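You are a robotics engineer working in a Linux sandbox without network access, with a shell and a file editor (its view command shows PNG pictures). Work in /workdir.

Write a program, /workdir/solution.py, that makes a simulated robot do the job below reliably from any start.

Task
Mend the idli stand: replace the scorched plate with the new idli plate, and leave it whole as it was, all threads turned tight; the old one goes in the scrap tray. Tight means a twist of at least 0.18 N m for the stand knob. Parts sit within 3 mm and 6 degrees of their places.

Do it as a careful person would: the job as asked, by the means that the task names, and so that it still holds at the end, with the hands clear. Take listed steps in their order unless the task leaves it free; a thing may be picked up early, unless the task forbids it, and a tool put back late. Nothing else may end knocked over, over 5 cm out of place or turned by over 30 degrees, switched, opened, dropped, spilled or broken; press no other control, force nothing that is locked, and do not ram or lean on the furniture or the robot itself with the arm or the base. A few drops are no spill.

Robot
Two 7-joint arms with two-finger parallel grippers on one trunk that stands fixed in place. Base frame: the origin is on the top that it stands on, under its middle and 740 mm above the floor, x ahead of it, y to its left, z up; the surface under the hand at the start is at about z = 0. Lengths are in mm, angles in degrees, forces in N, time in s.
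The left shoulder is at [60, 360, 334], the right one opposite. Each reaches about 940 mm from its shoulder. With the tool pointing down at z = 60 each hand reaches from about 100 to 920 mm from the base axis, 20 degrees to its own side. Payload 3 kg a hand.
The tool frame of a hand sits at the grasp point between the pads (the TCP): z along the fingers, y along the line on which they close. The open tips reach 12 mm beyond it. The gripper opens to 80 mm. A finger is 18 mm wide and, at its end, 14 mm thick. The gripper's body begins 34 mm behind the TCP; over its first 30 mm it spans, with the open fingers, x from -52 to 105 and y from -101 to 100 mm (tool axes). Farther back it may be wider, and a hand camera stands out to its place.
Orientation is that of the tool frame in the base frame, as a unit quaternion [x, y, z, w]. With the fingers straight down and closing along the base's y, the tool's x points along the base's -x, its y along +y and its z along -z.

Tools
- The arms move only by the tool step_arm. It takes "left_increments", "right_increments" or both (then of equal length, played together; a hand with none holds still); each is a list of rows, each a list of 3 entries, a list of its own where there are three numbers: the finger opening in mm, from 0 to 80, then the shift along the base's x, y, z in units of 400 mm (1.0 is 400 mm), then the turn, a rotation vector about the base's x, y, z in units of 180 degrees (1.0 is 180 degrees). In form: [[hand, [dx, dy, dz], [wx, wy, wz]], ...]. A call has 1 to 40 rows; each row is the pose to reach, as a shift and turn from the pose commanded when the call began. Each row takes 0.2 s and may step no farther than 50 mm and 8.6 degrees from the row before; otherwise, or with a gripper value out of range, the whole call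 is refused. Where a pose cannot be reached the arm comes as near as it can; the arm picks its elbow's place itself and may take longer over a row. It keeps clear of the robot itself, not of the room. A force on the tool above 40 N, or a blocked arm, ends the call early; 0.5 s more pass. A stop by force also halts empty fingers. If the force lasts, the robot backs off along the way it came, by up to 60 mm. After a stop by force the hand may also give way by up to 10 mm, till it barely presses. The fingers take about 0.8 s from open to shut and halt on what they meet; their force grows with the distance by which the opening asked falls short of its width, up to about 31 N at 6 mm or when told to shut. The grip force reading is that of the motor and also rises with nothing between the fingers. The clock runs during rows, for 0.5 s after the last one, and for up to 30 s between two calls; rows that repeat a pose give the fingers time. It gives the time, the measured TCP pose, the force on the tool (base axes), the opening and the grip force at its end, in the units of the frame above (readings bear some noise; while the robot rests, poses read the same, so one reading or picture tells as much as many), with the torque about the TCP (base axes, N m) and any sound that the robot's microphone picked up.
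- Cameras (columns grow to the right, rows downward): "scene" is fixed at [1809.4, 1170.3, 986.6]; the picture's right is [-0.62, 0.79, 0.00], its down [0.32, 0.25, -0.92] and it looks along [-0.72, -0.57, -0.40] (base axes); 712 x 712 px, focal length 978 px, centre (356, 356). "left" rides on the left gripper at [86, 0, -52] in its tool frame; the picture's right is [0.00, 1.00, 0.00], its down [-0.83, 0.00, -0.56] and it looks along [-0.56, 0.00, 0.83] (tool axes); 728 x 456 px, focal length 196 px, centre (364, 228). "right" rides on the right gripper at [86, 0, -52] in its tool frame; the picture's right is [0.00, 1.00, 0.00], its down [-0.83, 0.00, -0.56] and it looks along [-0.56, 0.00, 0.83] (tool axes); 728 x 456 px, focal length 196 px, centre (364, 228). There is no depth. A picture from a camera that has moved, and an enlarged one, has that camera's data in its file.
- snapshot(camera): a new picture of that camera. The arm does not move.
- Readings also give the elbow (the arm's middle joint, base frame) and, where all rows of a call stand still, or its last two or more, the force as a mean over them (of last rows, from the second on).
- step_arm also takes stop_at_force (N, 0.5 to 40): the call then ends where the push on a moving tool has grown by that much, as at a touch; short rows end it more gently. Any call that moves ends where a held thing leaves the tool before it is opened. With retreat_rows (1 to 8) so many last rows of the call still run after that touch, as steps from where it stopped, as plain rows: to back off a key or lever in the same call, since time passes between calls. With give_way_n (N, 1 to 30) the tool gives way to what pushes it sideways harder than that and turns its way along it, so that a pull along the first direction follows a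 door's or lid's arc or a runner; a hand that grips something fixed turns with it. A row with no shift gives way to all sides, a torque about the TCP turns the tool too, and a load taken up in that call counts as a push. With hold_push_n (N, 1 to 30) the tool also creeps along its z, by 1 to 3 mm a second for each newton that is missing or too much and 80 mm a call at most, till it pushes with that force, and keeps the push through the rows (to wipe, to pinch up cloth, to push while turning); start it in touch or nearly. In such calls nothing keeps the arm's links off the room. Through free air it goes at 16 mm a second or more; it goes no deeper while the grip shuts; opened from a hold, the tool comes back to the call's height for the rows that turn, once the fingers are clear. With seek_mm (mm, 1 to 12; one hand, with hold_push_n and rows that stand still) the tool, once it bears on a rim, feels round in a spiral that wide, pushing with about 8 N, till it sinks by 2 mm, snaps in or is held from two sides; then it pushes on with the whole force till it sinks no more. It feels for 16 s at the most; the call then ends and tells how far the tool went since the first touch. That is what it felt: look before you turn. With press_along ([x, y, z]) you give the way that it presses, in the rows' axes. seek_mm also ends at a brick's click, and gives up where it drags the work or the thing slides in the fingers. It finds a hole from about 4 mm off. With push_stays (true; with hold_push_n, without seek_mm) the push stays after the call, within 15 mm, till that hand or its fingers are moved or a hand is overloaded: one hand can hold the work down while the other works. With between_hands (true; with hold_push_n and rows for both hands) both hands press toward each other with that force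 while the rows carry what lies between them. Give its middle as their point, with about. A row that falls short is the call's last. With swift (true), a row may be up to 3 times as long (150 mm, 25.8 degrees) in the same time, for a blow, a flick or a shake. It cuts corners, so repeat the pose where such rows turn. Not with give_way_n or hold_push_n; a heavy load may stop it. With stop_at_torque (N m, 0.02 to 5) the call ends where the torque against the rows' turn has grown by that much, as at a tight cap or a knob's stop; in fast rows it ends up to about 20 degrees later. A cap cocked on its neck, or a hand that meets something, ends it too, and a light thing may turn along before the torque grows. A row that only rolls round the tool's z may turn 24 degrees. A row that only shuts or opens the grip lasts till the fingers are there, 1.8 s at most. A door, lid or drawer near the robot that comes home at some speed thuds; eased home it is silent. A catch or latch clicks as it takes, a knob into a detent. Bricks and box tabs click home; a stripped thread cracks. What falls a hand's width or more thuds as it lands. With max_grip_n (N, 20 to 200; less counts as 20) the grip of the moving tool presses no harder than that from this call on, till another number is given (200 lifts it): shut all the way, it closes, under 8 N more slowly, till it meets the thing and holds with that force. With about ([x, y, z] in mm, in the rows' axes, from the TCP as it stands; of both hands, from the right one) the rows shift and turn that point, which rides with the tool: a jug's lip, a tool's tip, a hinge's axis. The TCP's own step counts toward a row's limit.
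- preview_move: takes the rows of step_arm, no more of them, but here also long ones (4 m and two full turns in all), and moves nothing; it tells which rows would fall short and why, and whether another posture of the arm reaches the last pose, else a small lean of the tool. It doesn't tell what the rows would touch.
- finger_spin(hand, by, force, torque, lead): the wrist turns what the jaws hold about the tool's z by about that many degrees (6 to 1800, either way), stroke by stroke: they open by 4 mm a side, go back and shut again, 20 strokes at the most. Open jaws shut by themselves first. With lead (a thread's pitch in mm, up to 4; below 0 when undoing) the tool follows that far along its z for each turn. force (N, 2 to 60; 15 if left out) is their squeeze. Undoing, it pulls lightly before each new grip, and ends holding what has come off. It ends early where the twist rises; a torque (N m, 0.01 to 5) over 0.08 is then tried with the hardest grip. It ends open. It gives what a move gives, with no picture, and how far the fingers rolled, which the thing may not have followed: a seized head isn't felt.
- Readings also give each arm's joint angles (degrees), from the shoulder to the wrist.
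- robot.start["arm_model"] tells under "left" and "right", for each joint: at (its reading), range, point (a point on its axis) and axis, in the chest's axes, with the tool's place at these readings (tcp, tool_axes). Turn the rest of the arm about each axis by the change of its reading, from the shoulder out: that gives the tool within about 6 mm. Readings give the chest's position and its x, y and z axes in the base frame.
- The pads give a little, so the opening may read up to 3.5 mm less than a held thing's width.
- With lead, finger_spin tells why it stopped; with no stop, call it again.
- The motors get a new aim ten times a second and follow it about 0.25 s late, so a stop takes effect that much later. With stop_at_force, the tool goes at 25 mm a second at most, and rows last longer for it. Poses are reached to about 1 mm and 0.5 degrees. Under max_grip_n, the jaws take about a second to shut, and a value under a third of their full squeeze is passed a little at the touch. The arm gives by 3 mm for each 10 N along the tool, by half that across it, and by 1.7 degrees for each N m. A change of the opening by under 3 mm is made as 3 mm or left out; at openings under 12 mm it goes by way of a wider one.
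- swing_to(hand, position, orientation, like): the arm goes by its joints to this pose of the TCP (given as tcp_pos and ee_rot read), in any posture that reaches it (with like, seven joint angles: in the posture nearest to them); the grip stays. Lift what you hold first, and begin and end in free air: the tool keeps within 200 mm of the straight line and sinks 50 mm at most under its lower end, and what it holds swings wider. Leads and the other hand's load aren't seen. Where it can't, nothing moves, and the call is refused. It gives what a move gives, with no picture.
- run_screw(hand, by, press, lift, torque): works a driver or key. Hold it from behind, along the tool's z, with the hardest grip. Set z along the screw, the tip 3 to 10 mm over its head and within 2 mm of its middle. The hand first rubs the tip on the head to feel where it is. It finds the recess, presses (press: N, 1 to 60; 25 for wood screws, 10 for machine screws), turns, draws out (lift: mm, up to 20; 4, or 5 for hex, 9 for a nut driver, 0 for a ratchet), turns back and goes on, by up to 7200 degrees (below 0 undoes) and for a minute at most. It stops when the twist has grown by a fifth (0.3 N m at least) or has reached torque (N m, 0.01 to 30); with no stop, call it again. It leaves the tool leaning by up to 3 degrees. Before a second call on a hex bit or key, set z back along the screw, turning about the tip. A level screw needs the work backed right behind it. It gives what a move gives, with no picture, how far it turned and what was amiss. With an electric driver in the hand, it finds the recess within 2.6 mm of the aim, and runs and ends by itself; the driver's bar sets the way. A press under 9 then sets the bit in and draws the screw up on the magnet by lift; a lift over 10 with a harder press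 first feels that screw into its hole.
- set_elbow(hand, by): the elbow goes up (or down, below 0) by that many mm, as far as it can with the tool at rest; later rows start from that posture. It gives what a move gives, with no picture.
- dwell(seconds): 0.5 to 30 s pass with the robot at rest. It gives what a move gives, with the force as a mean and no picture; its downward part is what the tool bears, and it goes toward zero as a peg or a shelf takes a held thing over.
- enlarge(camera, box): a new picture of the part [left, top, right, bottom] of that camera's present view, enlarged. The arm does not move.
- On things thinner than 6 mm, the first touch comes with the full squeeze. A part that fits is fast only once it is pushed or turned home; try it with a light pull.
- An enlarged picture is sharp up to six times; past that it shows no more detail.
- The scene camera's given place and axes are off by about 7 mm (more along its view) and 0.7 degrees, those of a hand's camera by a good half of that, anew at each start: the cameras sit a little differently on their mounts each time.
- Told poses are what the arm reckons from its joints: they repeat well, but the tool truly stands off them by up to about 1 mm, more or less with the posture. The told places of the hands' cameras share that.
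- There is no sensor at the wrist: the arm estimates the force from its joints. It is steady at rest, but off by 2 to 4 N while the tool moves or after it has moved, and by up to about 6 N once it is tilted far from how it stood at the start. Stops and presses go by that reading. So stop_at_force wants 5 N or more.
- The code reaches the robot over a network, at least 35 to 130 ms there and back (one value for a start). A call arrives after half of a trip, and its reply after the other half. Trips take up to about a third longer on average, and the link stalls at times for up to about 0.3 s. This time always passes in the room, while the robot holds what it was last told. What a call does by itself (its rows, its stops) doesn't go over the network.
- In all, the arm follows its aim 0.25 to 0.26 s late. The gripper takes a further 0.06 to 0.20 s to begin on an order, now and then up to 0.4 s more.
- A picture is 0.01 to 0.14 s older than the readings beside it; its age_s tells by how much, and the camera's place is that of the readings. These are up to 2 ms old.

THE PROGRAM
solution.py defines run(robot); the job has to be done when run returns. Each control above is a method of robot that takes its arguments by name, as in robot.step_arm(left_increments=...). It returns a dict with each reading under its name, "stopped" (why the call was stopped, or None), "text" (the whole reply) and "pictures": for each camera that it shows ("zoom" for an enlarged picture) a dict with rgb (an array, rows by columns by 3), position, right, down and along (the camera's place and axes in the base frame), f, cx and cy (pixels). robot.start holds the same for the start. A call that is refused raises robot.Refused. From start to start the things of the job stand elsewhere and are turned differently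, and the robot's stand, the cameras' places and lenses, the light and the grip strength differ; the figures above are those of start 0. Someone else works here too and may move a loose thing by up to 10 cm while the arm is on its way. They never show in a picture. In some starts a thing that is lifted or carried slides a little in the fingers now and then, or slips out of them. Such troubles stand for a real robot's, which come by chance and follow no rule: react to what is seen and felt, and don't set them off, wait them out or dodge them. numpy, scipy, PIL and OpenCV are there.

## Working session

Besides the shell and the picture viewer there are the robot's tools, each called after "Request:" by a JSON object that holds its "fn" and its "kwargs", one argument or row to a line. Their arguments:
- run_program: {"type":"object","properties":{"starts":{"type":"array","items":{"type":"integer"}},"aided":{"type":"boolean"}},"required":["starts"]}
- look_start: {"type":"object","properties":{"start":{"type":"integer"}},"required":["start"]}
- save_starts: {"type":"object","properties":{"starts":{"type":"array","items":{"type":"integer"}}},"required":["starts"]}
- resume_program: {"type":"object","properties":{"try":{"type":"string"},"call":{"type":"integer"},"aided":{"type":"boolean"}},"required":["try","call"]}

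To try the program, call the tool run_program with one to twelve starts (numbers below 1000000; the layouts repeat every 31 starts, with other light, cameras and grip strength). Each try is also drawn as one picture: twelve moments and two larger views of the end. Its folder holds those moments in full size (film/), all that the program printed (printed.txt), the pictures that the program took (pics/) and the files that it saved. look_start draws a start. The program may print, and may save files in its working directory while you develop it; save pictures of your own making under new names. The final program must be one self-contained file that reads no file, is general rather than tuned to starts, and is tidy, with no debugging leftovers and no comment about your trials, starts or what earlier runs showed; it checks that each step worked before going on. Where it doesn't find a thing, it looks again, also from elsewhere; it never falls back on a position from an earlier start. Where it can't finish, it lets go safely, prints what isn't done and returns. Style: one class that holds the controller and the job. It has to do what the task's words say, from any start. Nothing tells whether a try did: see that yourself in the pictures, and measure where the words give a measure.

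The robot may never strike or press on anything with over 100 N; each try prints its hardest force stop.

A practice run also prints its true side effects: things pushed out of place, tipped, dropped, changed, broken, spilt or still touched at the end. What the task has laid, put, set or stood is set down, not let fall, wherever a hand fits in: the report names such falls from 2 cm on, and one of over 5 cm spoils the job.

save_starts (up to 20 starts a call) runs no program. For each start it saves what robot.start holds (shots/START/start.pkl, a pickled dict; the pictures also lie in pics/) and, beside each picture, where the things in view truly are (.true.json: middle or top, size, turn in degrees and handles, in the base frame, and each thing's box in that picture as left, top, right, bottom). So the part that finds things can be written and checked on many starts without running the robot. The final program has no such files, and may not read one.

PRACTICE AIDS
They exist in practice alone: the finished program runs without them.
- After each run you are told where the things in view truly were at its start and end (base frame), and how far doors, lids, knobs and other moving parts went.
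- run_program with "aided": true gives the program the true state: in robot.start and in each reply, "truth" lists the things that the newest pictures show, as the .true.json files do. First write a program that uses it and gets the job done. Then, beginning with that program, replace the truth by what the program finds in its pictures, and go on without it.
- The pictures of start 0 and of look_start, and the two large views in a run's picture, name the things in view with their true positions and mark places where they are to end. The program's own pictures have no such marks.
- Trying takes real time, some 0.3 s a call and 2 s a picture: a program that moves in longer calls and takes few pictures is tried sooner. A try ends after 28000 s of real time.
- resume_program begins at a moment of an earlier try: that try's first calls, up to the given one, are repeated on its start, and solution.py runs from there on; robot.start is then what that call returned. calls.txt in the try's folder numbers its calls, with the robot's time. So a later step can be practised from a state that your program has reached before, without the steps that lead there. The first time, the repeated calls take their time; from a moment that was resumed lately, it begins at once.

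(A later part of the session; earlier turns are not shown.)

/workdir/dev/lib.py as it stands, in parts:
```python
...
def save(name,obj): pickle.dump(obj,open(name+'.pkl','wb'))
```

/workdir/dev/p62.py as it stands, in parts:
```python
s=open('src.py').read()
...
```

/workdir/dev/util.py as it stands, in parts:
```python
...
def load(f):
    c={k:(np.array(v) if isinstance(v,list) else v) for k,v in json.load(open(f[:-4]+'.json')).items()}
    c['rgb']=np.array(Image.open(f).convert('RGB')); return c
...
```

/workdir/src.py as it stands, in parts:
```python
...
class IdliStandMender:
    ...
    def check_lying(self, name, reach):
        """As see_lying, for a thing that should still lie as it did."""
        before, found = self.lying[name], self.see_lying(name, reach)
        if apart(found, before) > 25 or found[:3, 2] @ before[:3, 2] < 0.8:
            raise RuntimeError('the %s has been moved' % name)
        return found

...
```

View /workdir/runs/085_start393/film.png

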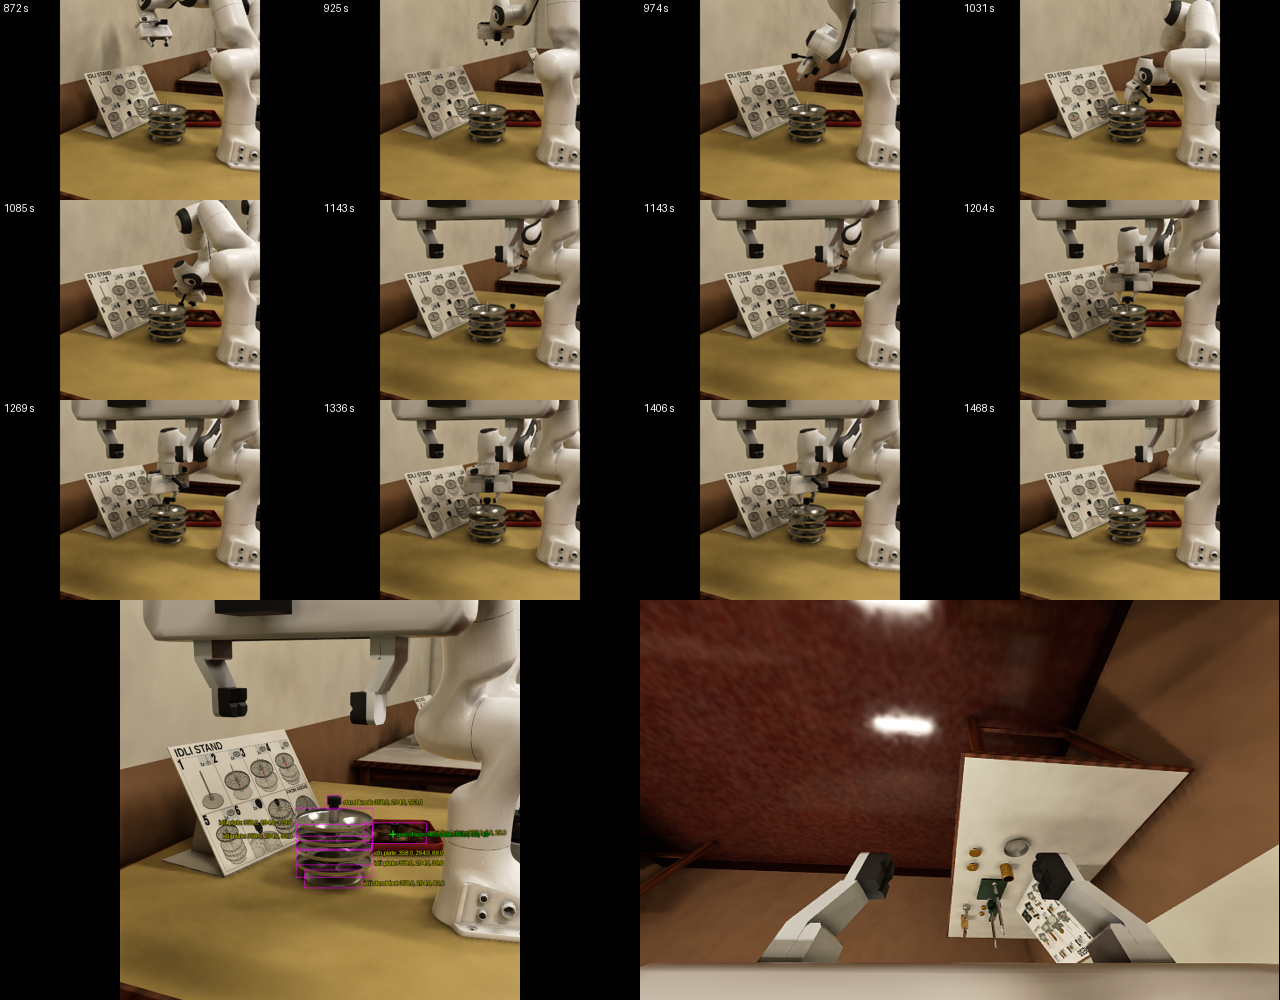

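```bash
cd /workdir && python -c "
from PIL import Image
n=['644_zoom','656_zoom','675_zoom','693_zoom','696_zoom','723_zoom']
W=Image.new('RGB',(728*2,456*3))
for i,a in enumerate(n):
    im=Image.open('runs/085_start393/pics/%s.png'%a).convert('RGB'); print(a,im.size); W.paste(im.resize((728,456)),(728*(i%2),456*(i//2)))
W.save('/tmp/m.png')"
```

```text
644_zoom (728, 456)
656_zoom (728, 456)
675_zoom (728, 456)
693_zoom (728, 456)
696_zoom (728, 456)
723_zoom (728, 456)
```

View /tmp/m.png

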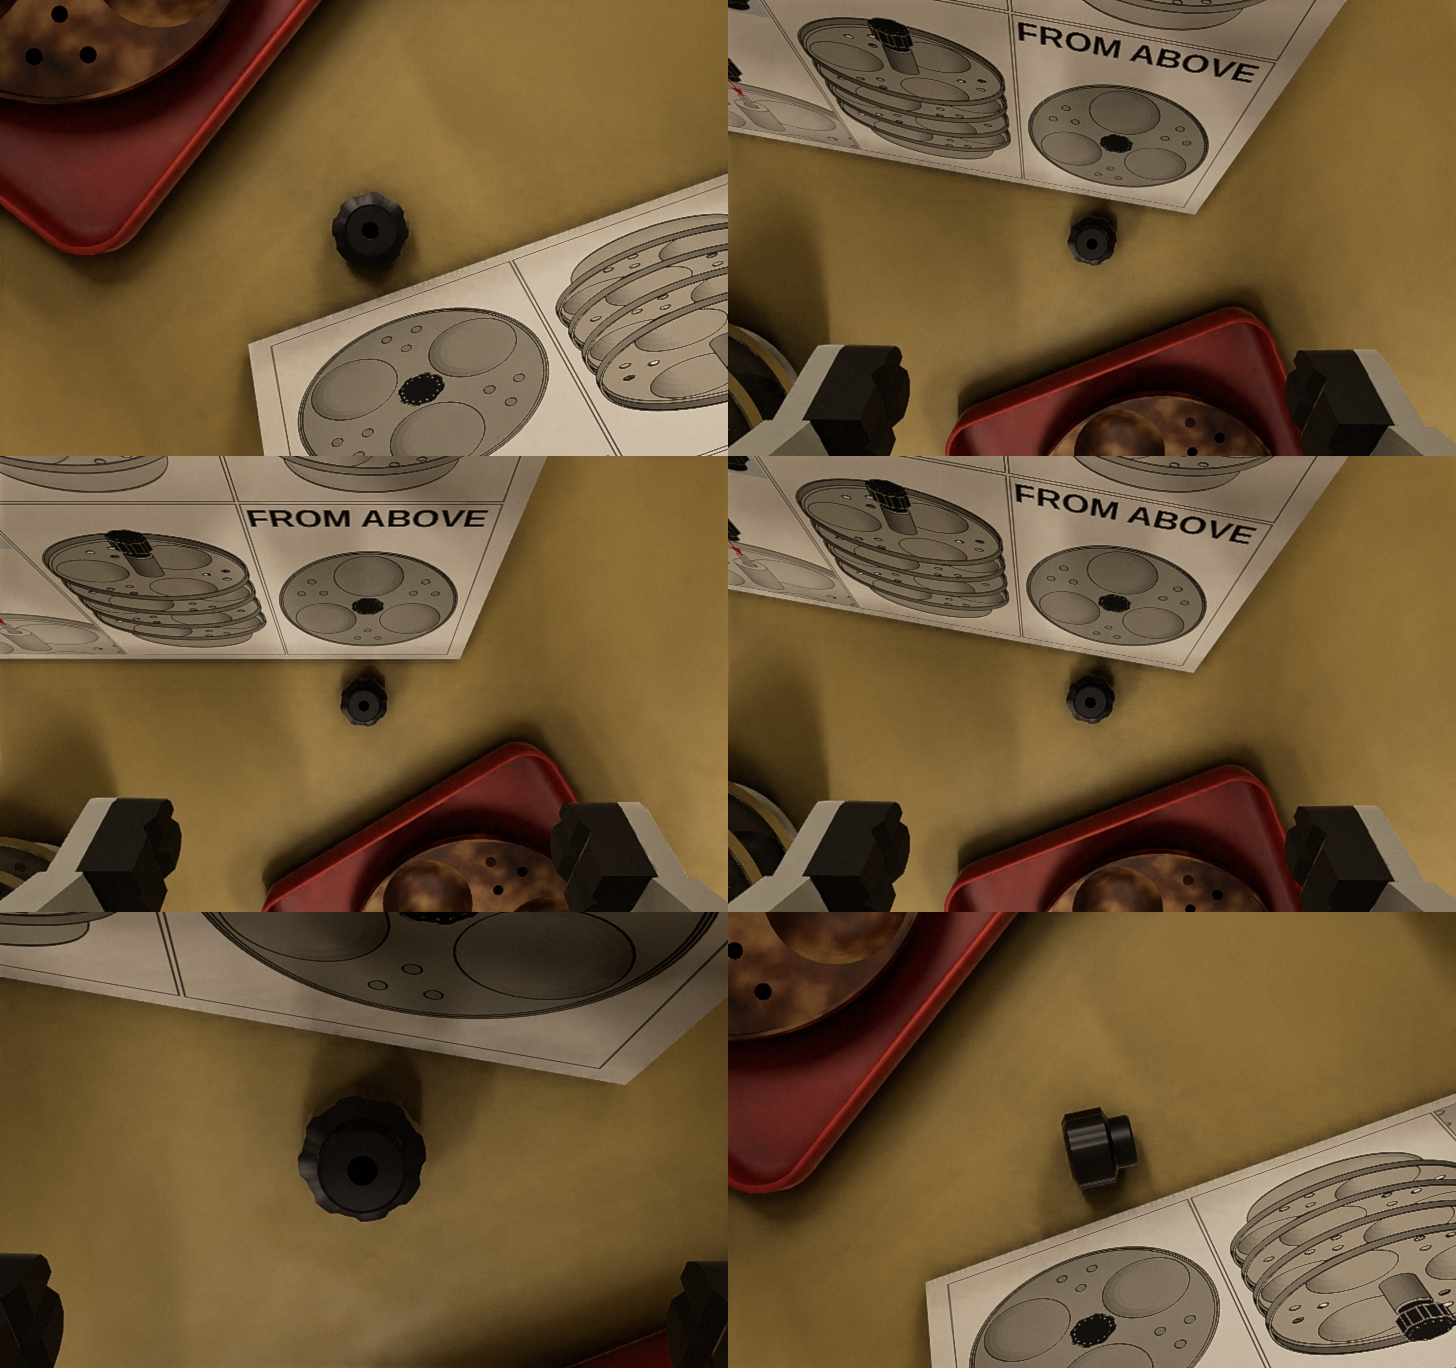

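```bash
cd /workdir && sed -i "s/'the %s has been moved' % name/'the %s does not seem to lie as it did' % name/" src.py && grep -n "seem to lie" src.py && cp src.py solution.py && cp src.py dev/final_v21.py && python -m pyflakes solution.py; python -c "import ast;ast.parse(open('solution.py').read())"; awk 'length>128' solution.py | wc -l
```

```text
1065:            raise RuntimeError('the %s does not seem to lie as it did' % name)
0
python3.13: No module named pyflakes
```

Request:
{"fn": "run_program", "kwargs": {
  "starts": [403,404,405,406,407,408,409,410,411,412,413,414]
}}

```text
start 403: the program ran to its end; ended at 1155 s after 776 calls; force stops 0; side effects: none; picture: runs/086_start403/film.png
truly, at the start (base frame, mm): idli stand foot middle [372.0, -166.0, 82.0], turned 34.0 degrees; idli plate middle [221.0, -155.0, 21.0], turned 91.0 degrees; idli plate middle [372.0, -165.0, 69.0], turned 94.0 degrees; idli plate middle [371.0, -165.0, 99.0], turned 34.0 degrees; idli plate middle [371.0, -165.0, 129.0], turned 94.0 degrees; stand knob middle [372.0, -166.0, 163.0], turned 34.0 degrees; scorched plate middle [372.0, -166.0, 39.0], turned 34.0 degrees
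truly, at the end (base frame, mm): idli stand foot middle [371.0, -165.0, 82.0], turned 36.0 degrees; idli plate middle [371.0, -165.0, 39.0], turned 35.0 degrees; idli plate middle [371.0, -166.0, 69.0], turned 95.0 degrees; idli plate middle [371.0, -166.0, 99.0], turned 35.0 degrees; idli plate middle [371.0, -166.0, 129.0], turned 95.0 degrees; stand knob middle [371.0, -165.0, 163.0], turned 92.0 degrees; scorched plate middle [195.0, 124.0, 25.0], turned 44.0 degrees; scrap top [196.0, 125.0, 4.0], turned 11.0 degrees
Done: the stand is mended, its knob tightened with about 0.38 N m.

start 404: the program ran to its end; ended at 1210 s after 804 calls; force stops 0; side effects: none; picture: runs/086_start404/film.png
truly, at the start (base frame, mm): idli stand foot middle [258.0, 187.0, 82.0], turned -145.0 degrees; idli plate middle [358.0, 203.0, 21.0], turned -153.0 degrees; idli plate middle [259.0, 187.0, 69.0], turned -75.0 degrees; idli plate middle [259.0, 187.0, 99.0], turned -134.0 degrees; idli plate middle [259.0, 187.0, 129.0], turned -73.0 degrees; stand knob middle [258.0, 187.0, 163.0], turned -125.0 degrees; scorched plate middle [258.0, 187.0, 39.0], turned -127.0 degrees; idli stand leaflet middle [651.0, 0.0, 133.0], turned -99.0 degrees; scrap tray middle [237.0, -123.0, 14.0], turned -54.0 degrees
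truly, at the end (base frame, mm): idli stand foot middle [259.0, 188.0, 82.0], turned -135.0 degrees; idli plate middle [259.0, 188.0, 39.0], turned -133.0 degrees; idli plate middle [259.0, 188.0, 69.0], turned -73.0 degrees; idli plate middle [259.0, 188.0, 99.0], turned -133.0 degrees; idli plate middle [259.0, 188.0, 129.0], turned -73.0 degrees; stand knob middle [259.0, 188.0, 163.0], turned -60.0 degrees; scorched plate middle [237.0, -123.0, 25.0], turned -121.0 degrees; scrap top [237.0, -123.0, 4.0], turned -54.0 degrees
put knob on: the fingers missed the knob
Done: the stand is mended, its knob tightened with about 0.50 N m.

start 405: the program ran to its end; ended at 1297 s after 850 calls; force stops 0; side effects: none; picture: runs/086_start405/film.png
truly, at the start (base frame, mm): idli stand foot middle [322.0, -223.0, 82.0], turned 70.0 degrees; idli plate middle [260.0, -318.0, 24.0], turned 115.0 degrees; idli plate middle [321.0, -223.0, 69.0], turned 130.0 degrees; idli plate middle [322.0, -223.0, 99.0], turned 70.0 degrees; idli plate middle [322.0, -222.0, 129.0], turned 130.0 degrees; stand knob middle [322.0, -223.0, 163.0], turned 70.0 degrees; scorched plate middle [321.0, -223.0, 39.0], turned 69.0 degrees; scrap top [188.0, 70.0, 4.0], turned 88.0 degrees
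truly, at the end (base frame, mm): idli stand foot middle [320.0, -223.0, 82.0], turned 69.0 degrees; idli plate middle [321.0, -223.0, 39.0], turned 70.0 degrees; idli plate middle [320.0, -223.0, 69.0], turned 130.0 degrees; idli plate middle [320.0, -223.0, 99.0], turned 69.0 degrees; idli plate middle [320.0, -223.0, 129.0], turned 130.0 degrees; stand knob middle [320.0, -223.0, 163.0], turned 99.0 degrees; scorched plate middle [187.0, 71.0, 25.0], turned 8.0 degrees; scrap top [188.0, 70.0, 4.0], turned 88.0 degrees
put knob on: the fingers missed the knob
Done: the stand is mended, its knob tightened with about 0.34 N m.

start 406: the program ran to its end; ended at 1169 s after 786 calls; force stops 0; side effects: none; picture: runs/086_start406/film.png
truly, at the start (base frame, mm): idli stand foot middle [369.0, 231.0, 82.0], turned -36.0 degrees; idli plate middle [245.0, 368.0, 21.0], turned -78.0 degrees; idli plate middle [369.0, 232.0, 69.0], turned 24.0 degrees; idli plate middle [369.0, 232.0, 99.0], turned -36.0 degrees; idli plate middle [369.0, 232.0, 129.0], turned 24.0 degrees; stand knob middle [369.0, 231.0, 163.0], turned -36.0 degrees; scorched plate middle [369.0, 231.0, 39.0], turned -36.0 degrees; scrap top [270.0, -13.0, 4.0], turned -89.0 degrees; idli stand leaflet middle [660.0, 242.0, 133.0], turned -86.0 degrees
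truly, at the end (base frame, mm): idli stand foot middle [370.0, 232.0, 82.0], turned -34.0 degrees; idli plate middle [370.0, 231.0, 39.0], turned -35.0 degrees; idli plate middle [371.0, 231.0, 69.0], turned 24.0 degrees; idli plate middle [370.0, 232.0, 99.0], turned -35.0 degrees; idli plate middle [369.0, 232.0, 129.0], turned 24.0 degrees; stand knob middle [370.0, 232.0, 163.0], turned -6.0 degrees; scorched plate middle [271.0, -13.0, 25.0], turned -25.0 degrees; scrap top [270.0, -13.0, 4.0], turned -89.0 degrees
Done: the stand is mended, its knob tightened with about 0.54 N m.

start 407: the program ran to its end; ended at 1107 s after 770 calls; force stops 0; side effects: none; picture: runs/086_start407/film.png
truly, at the start (base frame, mm): idli stand foot middle [132.0, -186.0, 82.0], turned -95.0 degrees; idli plate middle [252.0, -2.0, 21.0], turned -107.0 degrees; idli plate middle [132.0, -186.0, 69.0], turned -36.0 degrees; idli plate middle [132.0, -185.0, 99.0], turned -95.0 degrees; idli plate middle [133.0, -186.0, 129.0], turned -35.0 degrees; stand knob middle [132.0, -186.0, 163.0], turned -95.0 degrees; scorched plate middle [132.0, -186.0, 39.0], turned -95.0 degrees; scrap top [311.0, -436.0, 4.0], turned -119.0 degrees; scrap tray middle [311.0, -436.0, 14.0], turned -119.0 degrees; idli stand leaflet middle [648.0, -247.0, 133.0], turned -83.0 degrees
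truly, at the end (base frame, mm): idli stand foot middle [133.0, -185.0, 82.0], turned -94.0 degrees; idli plate middle [133.0, -186.0, 39.0], turned -93.0 degrees; idli plate middle [133.0, -186.0, 69.0], turned -34.0 degrees; idli plate middle [133.0, -186.0, 99.0], turned -94.0 degrees; idli plate middle [133.0, -185.0, 129.0], turned -35.0 degrees; stand knob middle [133.0, -185.0, 163.0], turned -64.0 degrees; scorched plate middle [312.0, -436.0, 25.0], turned -116.0 degrees; scrap top [311.0, -437.0, 4.0], turned -119.0 degrees
Done: the stand is mended, its knob tightened with about 0.44 N m.

start 408: the program ran to its end; ended at 1165 s after 764 calls; force stops 0; side effects: none; picture: runs/086_start408/film.png
truly, at the start (base frame, mm): idli stand foot middle [236.0, 135.0, 82.0], turned -109.0 degrees; idli plate middle [337.0, 285.0, 21.0], turned -91.0 degrees; idli plate middle [237.0, 135.0, 69.0], turned -50.0 degrees; idli plate middle [237.0, 135.0, 99.0], turned -109.0 degrees; idli plate middle [237.0, 135.0, 129.0], turned -49.0 degrees; stand knob middle [236.0, 135.0, 163.0], turned -109.0 degrees; scorched plate middle [236.0, 135.0, 39.0], turned -109.0 degrees; idli stand leaflet middle [649.0, 159.0, 133.0], turned -97.0 degrees
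truly, at the end (base frame, mm): idli stand foot middle [237.0, 135.0, 82.0], turned -108.0 degrees; idli plate middle [236.0, 135.0, 39.0], turned -109.0 degrees; idli plate middle [236.0, 135.0, 69.0], turned -49.0 degrees; idli plate middle [236.0, 134.0, 99.0], turned -109.0 degrees; idli plate middle [236.0, 134.0, 129.0], turned -50.0 degrees; stand knob middle [237.0, 135.0, 163.0], turned -70.0 degrees; scorched plate middle [274.0, -132.0, 25.0], turned -105.0 degrees; scrap top [273.0, -131.0, 4.0], turned -82.0 degrees
Done: the stand is mended, its knob tightened with about 0.36 N m.

start 409: the program ran to its end; ended at 1148 s after 769 calls; force stops 0; side effects: none; picture: runs/086_start409/film.png
truly, at the start (base frame, mm): idli stand foot middle [157.0, 178.0, 82.0], turned -132.0 degrees; idli plate middle [265.0, 414.0, 21.0], turned -88.0 degrees; idli plate middle [157.0, 178.0, 69.0], turned -72.0 degrees; idli plate middle [157.0, 178.0, 99.0], turned -131.0 degrees; idli plate middle [157.0, 178.0, 129.0], turned -71.0 degrees; stand knob middle [157.0, 178.0, 163.0], turned -132.0 degrees; scorched plate middle [157.0, 178.0, 39.0], turned -132.0 degrees; scrap top [288.0, -79.0, 4.0], turned -101.0 degrees; idli stand leaflet middle [605.0, 23.0, 133.0], turned -80.0 degrees; scrap tray middle [288.0, -79.0, 14.0], turned -101.0 degrees
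truly, at the end (base frame, mm): idli stand foot middle [159.0, 178.0, 82.0], turned -129.0 degrees; idli plate middle [158.0, 178.0, 39.0], turned -129.0 degrees; idli plate middle [158.0, 178.0, 69.0], turned 171.0 degrees; idli plate middle [158.0, 178.0, 99.0], turned -130.0 degrees; idli plate middle [158.0, 178.0, 129.0], turned -70.0 degrees; stand knob middle [159.0, 178.0, 163.0], turned -119.0 degrees; scorched plate middle [289.0, -79.0, 25.0], turned -130.0 degrees; scrap top [288.0, -79.0, 4.0], turned -101.0 degrees
Done: the stand is mended, its knob tightened with about 0.40 N m.

start 410: the program ran to its end; ended at 1161 s after 753 calls; force stops 0; side effects: none; picture: runs/086_start410/film.png
truly, at the start (base frame, mm): idli stand foot middle [214.0, 120.0, 82.0], turned -112.0 degrees; idli plate middle [257.0, 241.0, 23.0], turned -68.0 degrees; idli plate middle [215.0, 120.0, 69.0], turned -52.0 degrees; idli plate middle [215.0, 120.0, 99.0], turned -112.0 degrees; idli plate middle [215.0, 120.0, 129.0], turned -52.0 degrees; stand knob middle [214.0, 120.0, 163.0], turned -112.0 degrees; scorched plate middle [215.0, 120.0, 39.0], turned -113.0 degrees; idli stand leaflet middle [619.0, -65.0, 133.0], turned -85.0 degrees
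truly, at the end (base frame, mm): idli stand foot middle [215.0, 121.0, 82.0], turned -111.0 degrees; idli plate middle [215.0, 120.0, 39.0], turned -111.0 degrees; idli plate middle [215.0, 120.0, 69.0], turned -51.0 degrees; idli plate middle [215.0, 121.0, 99.0], turned -112.0 degrees; idli plate middle [215.0, 120.0, 129.0], turned -52.0 degrees; stand knob middle [215.0, 121.0, 163.0], turned -65.0 degrees; scorched plate middle [242.0, -149.0, 25.0], turned -115.0 degrees; scrap top [242.0, -149.0, 4.0], turned -100.0 degrees
Done: the stand is mended, its knob tightened with about 0.41 N m.

start 411: the program ran to its end; ended at 1235 s after 796 calls; force stops 0; side effects: none; picture: runs/086_start411/film.png
truly, at the start (base frame, mm): idli stand foot middle [359.0, 176.0, 82.0], turned 21.0 degrees; idli plate middle [242.0, 323.0, 21.0], turned -115.0 degrees; idli plate middle [360.0, 177.0, 69.0], turned 86.0 degrees; idli plate middle [360.0, 177.0, 99.0], turned 27.0 degrees; idli plate middle [359.0, 177.0, 129.0], turned 87.0 degrees; stand knob middle [359.0, 176.0, 163.0], turned 14.0 degrees; scorched plate middle [359.0, 177.0, 39.0], turned 33.0 degrees; scrap top [298.0, -146.0, 4.0], turned -106.0 degrees; idli stand leaflet middle [653.0, 180.0, 133.0], turned -87.0 degrees
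truly, at the end (base frame, mm): idli stand foot middle [360.0, 178.0, 82.0], turned 27.0 degrees; idli plate middle [360.0, 177.0, 39.0], turned -92.0 degrees; idli plate middle [360.0, 177.0, 69.0], turned 87.0 degrees; idli plate middle [360.0, 177.0, 99.0], turned 28.0 degrees; idli plate middle [360.0, 177.0, 129.0], turned 87.0 degrees; stand knob middle [360.0, 178.0, 163.0], turned 55.0 degrees; scorched plate middle [299.0, -146.0, 25.0], turned 45.0 degrees; scrap top [298.0, -146.0, 4.0], turned -106.0 degrees
restack: the left hand stopped in row 6 (left hand): the held thing left the tool; the commanded pose is now the measured one
Done: the stand is mended, its knob tightened with about 0.38 N m.

start 412: the program ran to its end; ended at 1225 s after 795 calls; force stops 0; side effects: none; picture: runs/086_start412/film.png
truly, at the start (base frame, mm): idli stand foot middle [163.0, 147.0, 82.0], turned -131.0 degrees; idli plate middle [358.0, 357.0, 21.0], turned -100.0 degrees; idli plate middle [163.0, 146.0, 69.0], turned -71.0 degrees; idli plate middle [164.0, 147.0, 99.0], turned -131.0 degrees; idli plate middle [164.0, 146.0, 129.0], turned -70.0 degrees; stand knob middle [163.0, 147.0, 163.0], turned -131.0 degrees; scorched plate middle [163.0, 147.0, 39.0], turned -131.0 degrees; idli stand leaflet middle [603.0, 44.0, 133.0], turned -93.0 degrees
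truly, at the end (base frame, mm): idli stand foot middle [163.0, 148.0, 82.0], turned -130.0 degrees; idli plate middle [163.0, 148.0, 39.0], turned -130.0 degrees; idli plate middle [163.0, 147.0, 69.0], turned -69.0 degrees; idli plate middle [164.0, 147.0, 99.0], turned -130.0 degrees; idli plate middle [164.0, 147.0, 129.0], turned -70.0 degrees; stand knob middle [163.0, 148.0, 163.0], turned -94.0 degrees; scorched plate middle [261.0, -141.0, 25.0], turned -135.0 degrees; scrap top [260.0, -141.0, 4.0], turned -69.0 degrees
restack: the fingers missed the new plate
Done: the stand is mended, its knob tightened with about 0.33 N m.

start 413: the program ran to its end; ended at 1123 s after 756 calls; force stops 0; side effects: none; picture: runs/086_start413/film.png
truly, at the start (base frame, mm): idli plate middle [414.0, 283.0, 21.0], turned -101.0 degrees; idli plate middle [270.0, 24.0, 69.0], turned -48.0 degrees; idli plate middle [271.0, 25.0, 99.0], turned -108.0 degrees; idli plate middle [271.0, 24.0, 129.0], turned -48.0 degrees; stand knob middle [270.0, 24.0, 163.0], turned -108.0 degrees; scorched plate middle [270.0, 24.0, 39.0], turned -108.0 degrees; scrap top [259.0, -218.0, 4.0], turned -103.0 degrees; idli stand leaflet middle [655.0, -40.0, 133.0], turned -84.0 degrees
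truly, at the end (base frame, mm): idli plate middle [271.0, 24.0, 39.0], turned -106.0 degrees; idli plate middle [270.0, 23.0, 69.0], turned -47.0 degrees; idli plate middle [271.0, 24.0, 99.0], turned -107.0 degrees; idli plate middle [271.0, 24.0, 129.0], turned -48.0 degrees; stand knob middle [271.0, 24.0, 163.0], turned -68.0 degrees; scorched plate middle [260.0, -218.0, 25.0], turned -104.0 degrees; scrap top [259.0, -218.0, 4.0], turned -103.0 degrees
Done: the stand is mended, its knob tightened with about 0.47 N m.

start 414: the program ran to its end; ended at 1203 s after 808 calls; force stops 0; side effects: none; picture: runs/086_start414/film.png
truly, at the start (base frame, mm): idli stand foot middle [323.0, 163.0, 82.0], turned -91.0 degrees; idli plate middle [389.0, 333.0, 21.0], turned -79.0 degrees; idli plate middle [323.0, 163.0, 69.0], turned -31.0 degrees; idli plate middle [324.0, 164.0, 99.0], turned -91.0 degrees; idli plate middle [324.0, 164.0, 129.0], turned -31.0 degrees; stand knob middle [323.0, 163.0, 163.0], turned -91.0 degrees; scorched plate middle [323.0, 163.0, 39.0], turned -91.0 degrees; scrap top [187.0, -61.0, 4.0], turned -93.0 degrees; idli stand leaflet middle [636.0, 252.0, 133.0], turned -96.0 degrees
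truly, at the end (base frame, mm): idli stand foot middle [323.0, 164.0, 82.0], turned -88.0 degrees; idli plate middle [323.0, 164.0, 39.0], turned -90.0 degrees; idli plate middle [323.0, 164.0, 69.0], turned -30.0 degrees; idli plate middle [323.0, 164.0, 99.0], turned -91.0 degrees; idli plate middle [323.0, 164.0, 129.0], turned -31.0 degrees; stand knob middle [323.0, 164.0, 163.0], turned -26.0 degrees; scorched plate middle [187.0, -61.0, 25.0], turned -116.0 degrees; scrap top [187.0, -61.0, 4.0], turned -93.0 degrees
Done: the stand is mended, its knob tightened with about 0.33 N m.
```

```bash
cd /workdir && cmp src.py solution.py && echo same && for s in 403 404 405 406 407 408 409 410 411 412 413 414; do echo "$s: $(cat runs/086_start$s/printed.txt | tr '\n' '|')"; done; ls runs/086_start404 runs/086_start404/film; python - <<'E'
from PIL import Image, ImageDraw
S=range(403,415)
W=Image.new('RGB',(400*4,400*3))
for i,s in enumerate(S):
    im=Image.open('/workdir/runs/086_start%d/film.png'%s).convert('RGB').crop((120,600,520,1000))
    ImageDraw.Draw(im).text((5,5),str(s),fill=(255,0,0))
    W.paste(im,(400*(i%4),400*(i//4)))
W.save('/tmp/ends.png')
E
```

```text
same
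403: Done: the stand is mended, its knob tightened with about 0.38 N m.|
404: put knob on: the fingers missed the knob|Done: the stand is mended, its knob tightened with about 0.50 N m.|
405: put knob on: the fingers missed the knob|Done: the stand is mended, its knob tightened with about 0.34 N m.|
406: Done: the stand is mended, its knob tightened with about 0.54 N m.|
407: Done: the stand is mended, its knob tightened with about 0.44 N m.|
408: Done: the stand is mended, its knob tightened with about 0.36 N m.|
409: Done: the stand is mended, its knob tightened with about 0.40 N m.|
410: Done: the stand is mended, its knob tightened with about 0.41 N m.|
411: restack: the left hand stopped in row 6 (left hand): the held thing left the tool; the commanded pose is now the measured one|Done: the stand is mended, its knob tightened with about 0.38 N m.|
412: restack: the fingers missed the new plate|Done: the stand is mended, its knob tightened with about 0.33 N m.|
413: Done: the stand is mended, its knob tightened with about 0.47 N m.|
414: Done: the stand is mended, its knob tightened with about 0.33 N m.|
runs/086_start404:
calls.txt
film
film.png
pics
printed.txt
solution.py

runs/086_start404/film:
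00_0s.png
01_42s.png
02_84s.png
03_149s.png
04_209s.png
05_290s.png
06_405s.png
07_565s.png
08_735s.png
09_910s.png
10_1066s.png
11_1210s.png
```

View /tmp/ends.png

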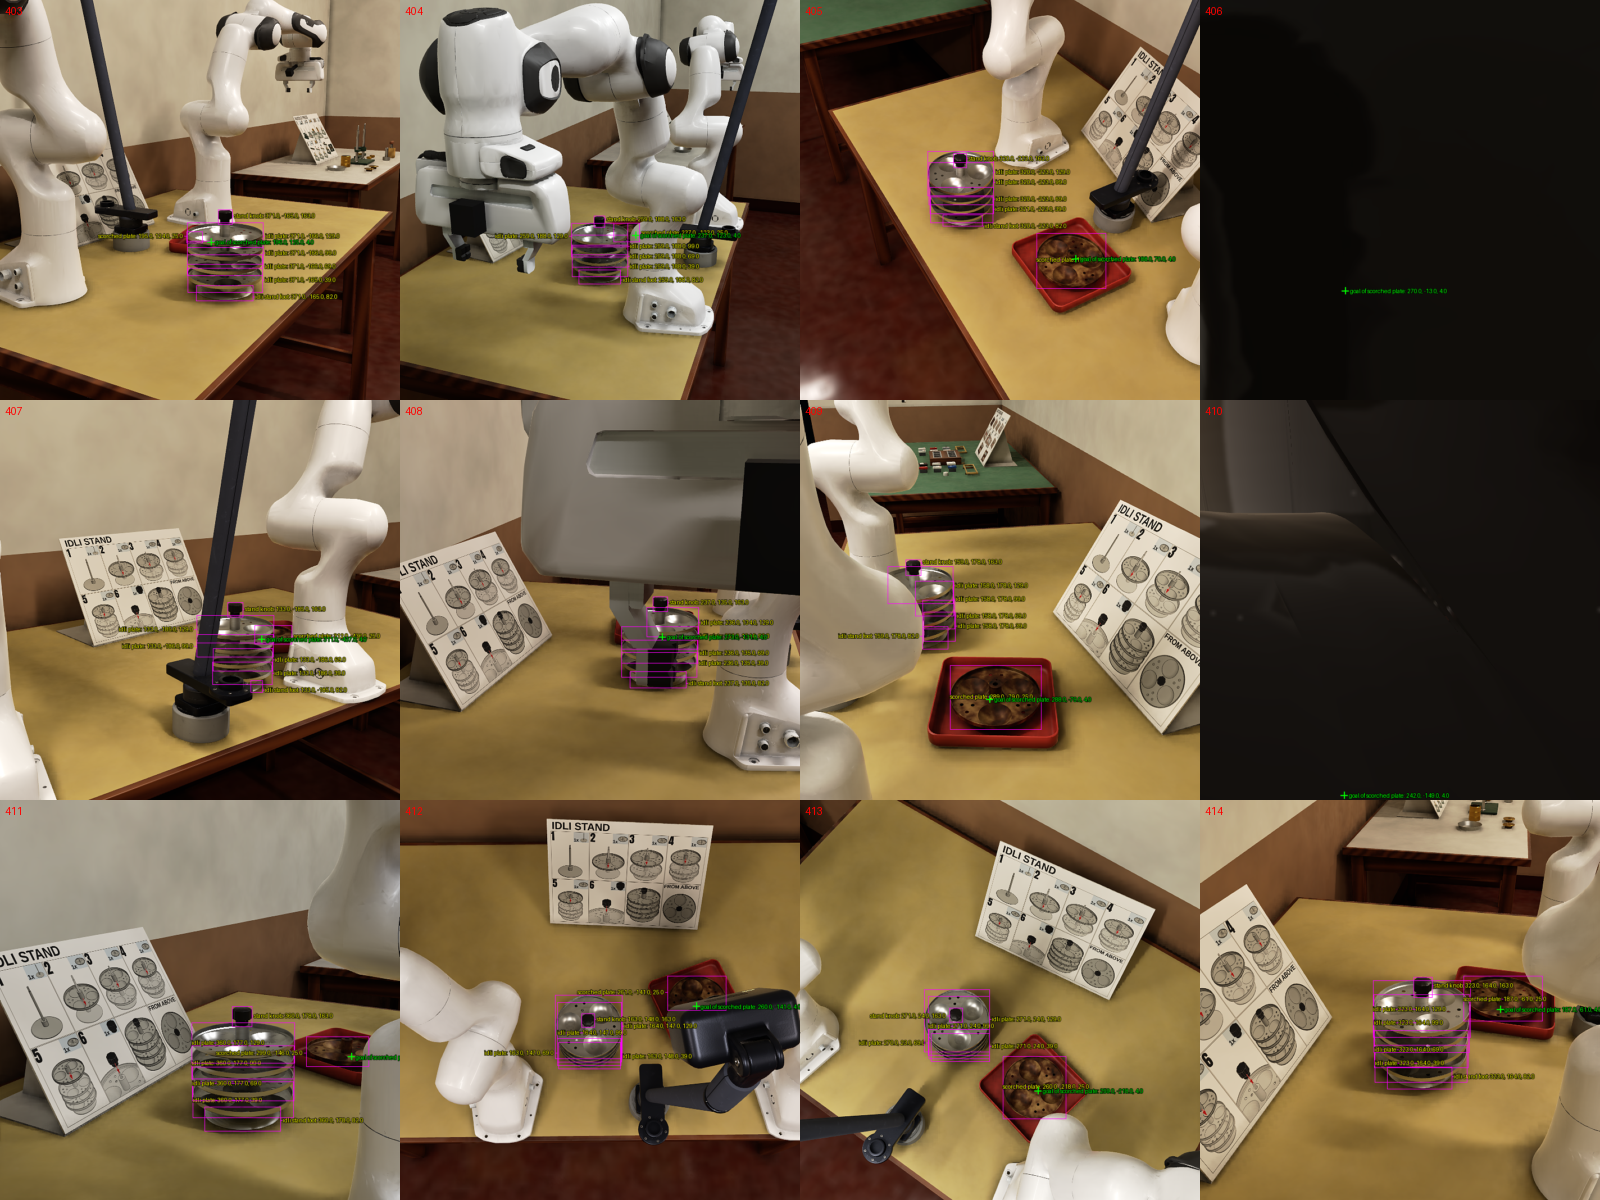

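```bash
cd /workdir && for s in 404 405 412 411 406 410; do echo == $s; ls runs/086_start$s/pics | grep png | sort -n | tr '\n' ' ' | cut -c1-2200; echo; done; head -c 600 runs/086_start404/pics/$(ls runs/086_start404/pics | grep json | sort -n | sed -n 30p)
```

```text
== 404
000_left.png 000_right.png 000_scene.png 009_left.png 016_right.png 023_left.png 030_right.png 034_zoom.png 038_zoom.png 043_zoom.png 050_zoom.png 057_zoom.png 067_zoom.png 072_zoom.png 079_zoom.png 086_zoom.png 092_zoom.png 102_zoom.png 118_zoom.png 120_zoom.png 122_zoom.png 133_zoom.png 139_zoom.png 146_zoom.png 153_zoom.png 160_zoom.png 169_zoom.png 171_zoom.png 178_zoom.png 184_zoom.png 191_zoom.png 198_zoom.png 204_zoom.png 211_zoom.png 217_zoom.png 224_zoom.png 236_zoom.png 239_zoom.png 252_zoom.png 263_zoom.png 274_zoom.png 277_zoom.png 288_zoom.png 291_zoom.png 299_zoom.png 306_zoom.png 309_zoom.png 322_zoom.png 325_zoom.png 333_zoom.png 340_zoom.png 343_zoom.png 356_zoom.png 359_zoom.png 367_zoom.png 374_left.png 377_zoom.png 386_zoom.png 389_zoom.png 397_zoom.png 404_zoom.png 407_zoom.png 410_zoom.png 422_zoom.png 425_zoom.png 435_zoom.png 442_zoom.png 449_zoom.png 453_zoom.png 456_zoom.png 468_zoom.png 471_zoom.png 481_zoom.png 488_zoom.png 495_zoom.png 498_zoom.png 501_zoom.png 514_zoom.png 517_zoom.png 526_zoom.png 533_zoom.png 540_zoom.png 544_zoom.png 547_zoom.png 559_zoom.png 562_zoom.png 566_zoom.png 573_zoom.png 584_zoom.png 587_zoom.png 590_zoom.png 610_zoom.png 611_zoom.png 616_left.png 619_zoom.png 627_zoom.png 630_zoom.png 634_zoom.png 647_zoom.png 648_zoom.png 655_zoom.png 666_zoom.png 680_zoom.png 686_zoom.png 692_zoom.png 698_zoom.png 704_zoom.png 711_zoom.png 717_zoom.png 723_zoom.png 729_zoom.png 735_zoom.png 741_zoom.png 748_zoom.png 754_zoom.png 760_zoom.png 769_zoom.png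 773_zoom.png 777_zoom.png 781_zoom.png 785_zoom.png 789_zoom.png 794_zoom.png 798_zoom.png 802_zoom.png 806_zoom.png 810_zoom.png 814_zoom.png 815_zoom.png 830_zoom.png 840_zoom.png 844_zoom.png 856_zoom.png 859_right.png 860_zoom.png 

== 405
000_left.png 000_right.png 000_scene.png 009_left.png 016_right.png 023_left.png 030_right.png 034_zoom.png 037_zoom.png 042_zoom.png 049_zoom.png 056_zoom.png 067_zoom.png 072_zoom.png 082_zoom.png 089_zoom.png 100_zoom.png 110_zoom.png 125_zoom.png 128_zoom.png 130_zoom.png 140_zoom.png 147_zoom.png 154_zoom.png 161_zoom.png 167_zoom.png 174_zoom.png 181_zoom.png 187_zoom.png 194_zoom.png 201_zoom.png 207_zoom.png 214_zoom.png 220_zoom.png 227_zoom.png 239_zoom.png 242_zoom.png 254_zoom.png 266_zoom.png 277_zoom.png 280_zoom.png 288_zoom.png 292_zoom.png 299_zoom.png 307_zoom.png 310_zoom.png 324_zoom.png 327_zoom.png 335_zoom.png 345_zoom.png 349_zoom.png 359_zoom.png 362_zoom.png 370_zoom.png 377_left.png 380_zoom.png 394_zoom.png 397_zoom.png 404_zoom.png 415_zoom.png 418_zoom.png 421_zoom.png 434_zoom.png 437_zoom.png 446_zoom.png 453_zoom.png 464_zoom.png 467_zoom.png 470_zoom.png 483_zoom.png 486_zoom.png 494_zoom.png 501_zoom.png 512_zoom.png 515_zoom.png 518_zoom.png 530_zoom.png 533_zoom.png 543_zoom.png 550_zoom.png 557_zoom.png 560_zoom.png 563_zoom.png 576_zoom.png 579_zoom.png 583_zoom.png 590_zoom.png 600_zoom.png 604_zoom.png 607_zoom.png 625_zoom.png 626_zoom.png 628_left.png 631_zoom.png 637_zoom.png 640_zoom.png 643_zoom.png 660_zoom.png 667_zoom.png 671_zoom.png 674_zoom.png 690_zoom.png 691_zoom.png 701_zoom.png 712_zoom.png 724_zoom.png 730_zoom.png 736_zoom.png 742_zoom.png 748_zoom.png 755_zoom.png 763_zoom.png 765_zoom.png 771_zoom.png 777_zoom.png 783_zoom.png 789_zoom.png 796_zoom.png 802_zoom.png 808_zoom.png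 817_zoom.png 821_zoom.png 825_zoom.png 829_zoom.png 833_zoom.png 837_zoom.png 842_zoom.png 846_zoom.png 850_zoom.png 854_zoom.png 858_zoom.png 862_zoom.png 863_zoom.png 878_zoom.png 888_zoom.png 892_zoom.png 904_zoom.png 907_left.png 908_zoom.png 

== 412
000_left.png 000_right.png 000_scene.png 008_left.png 015_right.png 022_left.png 029_right.png 033_zoom.png 037_zoom.png 042_zoom.png 049_zoom.png 056_zoom.png 066_zoom.png 071_zoom.png 079_zoom.png 086_zoom.png 093_zoom.png 103_zoom.png 119_zoom.png 121_zoom.png 123_zoom.png 134_zoom.png 140_zoom.png 147_zoom.png 154_zoom.png 161_zoom.png 167_zoom.png 174_zoom.png 181_zoom.png 187_zoom.png 194_zoom.png 201_zoom.png 207_zoom.png 214_zoom.png 220_zoom.png 232_zoom.png 235_zoom.png 245_zoom.png 256_zoom.png 267_zoom.png 270_zoom.png 284_zoom.png 287_zoom.png 295_zoom.png 302_zoom.png 306_zoom.png 314_zoom.png 318_zoom.png 325_zoom.png 333_zoom.png 336_zoom.png 350_zoom.png 353_zoom.png 360_zoom.png 368_left.png 371_zoom.png 384_zoom.png 388_zoom.png 395_zoom.png 402_zoom.png 405_zoom.png 409_zoom.png 426_zoom.png 428_left.png 431_zoom.png 437_zoom.png 440_zoom.png 443_zoom.png 455_zoom.png 458_zoom.png 468_zoom.png 475_zoom.png 486_zoom.png 489_zoom.png 492_zoom.png 501_zoom.png 504_zoom.png 513_zoom.png 521_zoom.png 531_zoom.png 534_zoom.png 537_zoom.png 550_zoom.png 553_zoom.png 562_zoom.png 569_zoom.png 577_zoom.png 580_zoom.png 583_zoom.png 592_zoom.png 595_zoom.png 605_zoom.png 612_zoom.png 622_zoom.png 625_zoom.png 628_zoom.png 642_zoom.png 643_zoom.png 652_zoom.png 663_zoom.png 677_zoom.png 684_zoom.png 690_zoom.png 696_zoom.png 702_zoom.png 708_zoom.png 714_zoom.png 721_zoom.png 727_zoom.png 733_zoom.png 739_zoom.png 745_zoom.png 751_zoom.png 758_zoom.png 767_zoom.png 771_zoom.png 775_zoom.png 779_zoom.png 783_zoom.png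 787_zoom.png 791_zoom.png 795_zoom.png 799_zoom.png 804_zoom.png 808_zoom.png 809_zoom.png 824_zoom.png 834_zoom.png 838_zoom.png 849_zoom.png 852_right.png 853_zoom.png 

== 411
000_left.png 000_right.png 000_scene.png 009_left.png 016_right.png 023_left.png 030_right.png 034_zoom.png 038_zoom.png 043_zoom.png 050_zoom.png 057_zoom.png 067_zoom.png 072_zoom.png 079_zoom.png 086_zoom.png 092_zoom.png 102_zoom.png 118_zoom.png 120_zoom.png 122_zoom.png 133_zoom.png 139_zoom.png 146_zoom.png 153_zoom.png 160_zoom.png 167_zoom.png 175_zoom.png 178_zoom.png 184_zoom.png 191_zoom.png 197_zoom.png 204_zoom.png 211_zoom.png 217_zoom.png 224_zoom.png 235_zoom.png 239_zoom.png 248_zoom.png 259_zoom.png 270_zoom.png 274_zoom.png 284_zoom.png 287_zoom.png 295_zoom.png 302_zoom.png 306_zoom.png 319_zoom.png 323_zoom.png 331_zoom.png 339_zoom.png 342_zoom.png 356_zoom.png 359_zoom.png 366_zoom.png 374_left.png 377_zoom.png 391_zoom.png 394_zoom.png 401_zoom.png 408_zoom.png 412_zoom.png 415_zoom.png 427_zoom.png 430_zoom.png 436_zoom.png 444_zoom.png 451_zoom.png 454_zoom.png 457_zoom.png 469_zoom.png 472_zoom.png 478_zoom.png 485_zoom.png 492_zoom.png 496_zoom.png 499_zoom.png 511_zoom.png 514_zoom.png 523_zoom.png 531_zoom.png 538_zoom.png 541_zoom.png 544_zoom.png 564_zoom.png 566_left.png 569_zoom.png 574_zoom.png 577_zoom.png 580_zoom.png 591_zoom.png 594_zoom.png 599_zoom.png 606_zoom.png 616_zoom.png 619_zoom.png 622_zoom.png 639_zoom.png 640_zoom.png 646_zoom.png 657_zoom.png 671_zoom.png 677_zoom.png 683_zoom.png 689_zoom.png 695_zoom.png 701_zoom.png 708_zoom.png 714_zoom.png 720_zoom.png 726_zoom.png 732_zoom.png 738_zoom.png 745_zoom.png 753_zoom.png 755_zoom.png 764_zoom.png 768_zoom.png 772_zoom.png 776_zoom.png 780_zoom.png 785_zoom.png 789_zoom.png 793_zoom.png 797_zoom.png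 801_zoom.png 805_zoom.png 806_zoom.png 821_zoom.png 831_zoom.png 836_zoom.png 847_zoom.png 850_right.png 851_zoom.png 

== 406
000_left.png 000_right.png 000_scene.png 009_left.png 016_right.png 023_left.png 030_right.png 034_zoom.png 038_zoom.png 043_zoom.png 050_zoom.png 057_zoom.png 067_zoom.png 072_zoom.png 079_zoom.png 086_zoom.png 092_zoom.png 102_zoom.png 117_zoom.png 119_zoom.png 121_zoom.png 132_zoom.png 138_zoom.png 145_zoom.png 152_zoom.png 159_zoom.png 168_zoom.png 170_zoom.png 177_zoom.png 183_zoom.png 190_zoom.png 197_zoom.png 205_zoom.png 207_zoom.png 214_zoom.png 221_zoom.png 227_zoom.png 239_zoom.png 242_zoom.png 255_zoom.png 266_zoom.png 277_zoom.png 280_zoom.png 294_zoom.png 297_zoom.png 305_zoom.png 312_zoom.png 316_zoom.png 329_zoom.png 333_zoom.png 340_zoom.png 348_zoom.png 351_zoom.png 359_zoom.png 363_zoom.png 370_zoom.png 377_left.png 381_zoom.png 394_zoom.png 397_zoom.png 405_zoom.png 412_zoom.png 415_zoom.png 418_zoom.png 431_zoom.png 434_zoom.png 443_zoom.png 450_zoom.png 458_zoom.png 461_zoom.png 464_zoom.png 476_zoom.png 479_zoom.png 489_zoom.png 496_zoom.png 503_zoom.png 506_zoom.png 509_zoom.png 521_zoom.png 524_zoom.png 533_zoom.png 540_zoom.png 548_zoom.png 551_zoom.png 554_zoom.png 566_zoom.png 569_zoom.png 578_zoom.png 586_zoom.png 596_zoom.png 599_zoom.png 602_zoom.png 619_zoom.png 620_zoom.png 626_zoom.png 637_zoom.png 649_zoom.png 655_zoom.png 661_zoom.png 667_zoom.png 673_zoom.png 679_zoom.png 686_zoom.png 692_zoom.png 698_zoom.png 704_zoom.png 710_zoom.png 717_zoom.png 723_zoom.png 729_zoom.png 738_zoom.png 742_zoom.png 746_zoom.png 750_zoom.png 755_zoom.png 759_zoom.png 763_zoom.png 767_zoom.png 771_zoom.png 775_zoom.png 779_zoom.png 783_zoom.png 787_zoom.png 791_zoom.png 795_zoom.png 796_zoom.png 812_zoom.png 822_zoom.png 826_zoom.png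 837_zoom.png 840_right.png 841_zoom.png 

== 410
000_left.png 000_right.png 000_scene.png 007_left.png 014_right.png 021_left.png 028_right.png 032_zoom.png 035_zoom.png 040_zoom.png 047_zoom.png 054_zoom.png 065_zoom.png 069_zoom.png 077_zoom.png 084_zoom.png 090_zoom.png 100_zoom.png 113_zoom.png 115_zoom.png 118_zoom.png 128_zoom.png 135_zoom.png 142_zoom.png 149_zoom.png 155_zoom.png 162_zoom.png 169_zoom.png 176_zoom.png 182_zoom.png 189_zoom.png 196_zoom.png 202_zoom.png 209_zoom.png 215_zoom.png 227_zoom.png 231_zoom.png 243_zoom.png 254_zoom.png 266_zoom.png 269_zoom.png 283_zoom.png 286_zoom.png 294_zoom.png 301_zoom.png 304_zoom.png 318_zoom.png 321_zoom.png 329_zoom.png 336_zoom.png 340_zoom.png 353_zoom.png 357_zoom.png 364_zoom.png 371_left.png 375_zoom.png 388_zoom.png 391_zoom.png 399_zoom.png 406_zoom.png 409_zoom.png 412_zoom.png 425_zoom.png 428_zoom.png 437_zoom.png 444_zoom.png 452_zoom.png 455_zoom.png 458_zoom.png 470_zoom.png 474_zoom.png 480_zoom.png 487_zoom.png 494_zoom.png 497_zoom.png 500_zoom.png 510_zoom.png 513_zoom.png 517_zoom.png 524_zoom.png 531_zoom.png 535_zoom.png 538_zoom.png 549_zoom.png 552_zoom.png 556_zoom.png 563_zoom.png 574_zoom.png 577_zoom.png 580_zoom.png 596_zoom.png 597_zoom.png 606_zoom.png 617_zoom.png 631_zoom.png 638_zoom.png 644_zoom.png 650_zoom.png 656_zoom.png 662_zoom.png 669_zoom.png 675_zoom.png 681_zoom.png 687_zoom.png 693_zoom.png 700_zoom.png 706_zoom.png 712_zoom.png 721_zoom.png 725_zoom.png 729_zoom.png 733_zoom.png 737_zoom.png 742_zoom.png 746_zoom.png 750_zoom.png 754_zoom.png 758_zoom.png 762_zoom.png 766_zoom.png 767_zoom.png 782_zoom.png 790_zoom.png 794_zoom.png 805_zoom.png 808_right.png 809_zoom.png 

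{"position": [335.7, 144.5, 222.1], "right": [-0.4978, -0.8673, 0.0015], "down": [-0.7153, 0.4116, 0.5648], "along": [-0.4905, 0.28, -0.8253], "f": 299.3, "cx": 377.8, "cy": 295.3, "age_s": 0.029}
```

```bash
cd /workdir && python - <<'E'
from PIL import Image, ImageDraw
import json
rows=[(404,['590_zoom','610_zoom','616_left','619_zoom']),(405,['607_zoom','625_zoom','628_left','631_zoom']),(412,['409_zoom','426_zoom','428_left','431_zoom']),(411,['544_zoom','564_zoom','566_left','569_zoom']),(406,['837_zoom','841_zoom']),(410,['805_zoom','809_zoom'])]
w,h=436,274
W=Image.new('RGB',(w*4,h*5))
k=0
for s,ns in rows:
    for n in ns:
        im=Image.open('runs/086_start%d/pics/%s.png'%(s,n)).convert('RGB').resize((w,h))
        j=json.load(open('runs/086_start%d/pics/%s.json'%(s,n)))
        ImageDraw.Draw(im).text((5,5),'%d %s %s'%(s,n,j['position']),fill=(0,255,255))
        W.paste(im,(w*(k%4),h*(k//4))); k+=1
W.save('/tmp/m.png')
E
```

```text
(no output)
```

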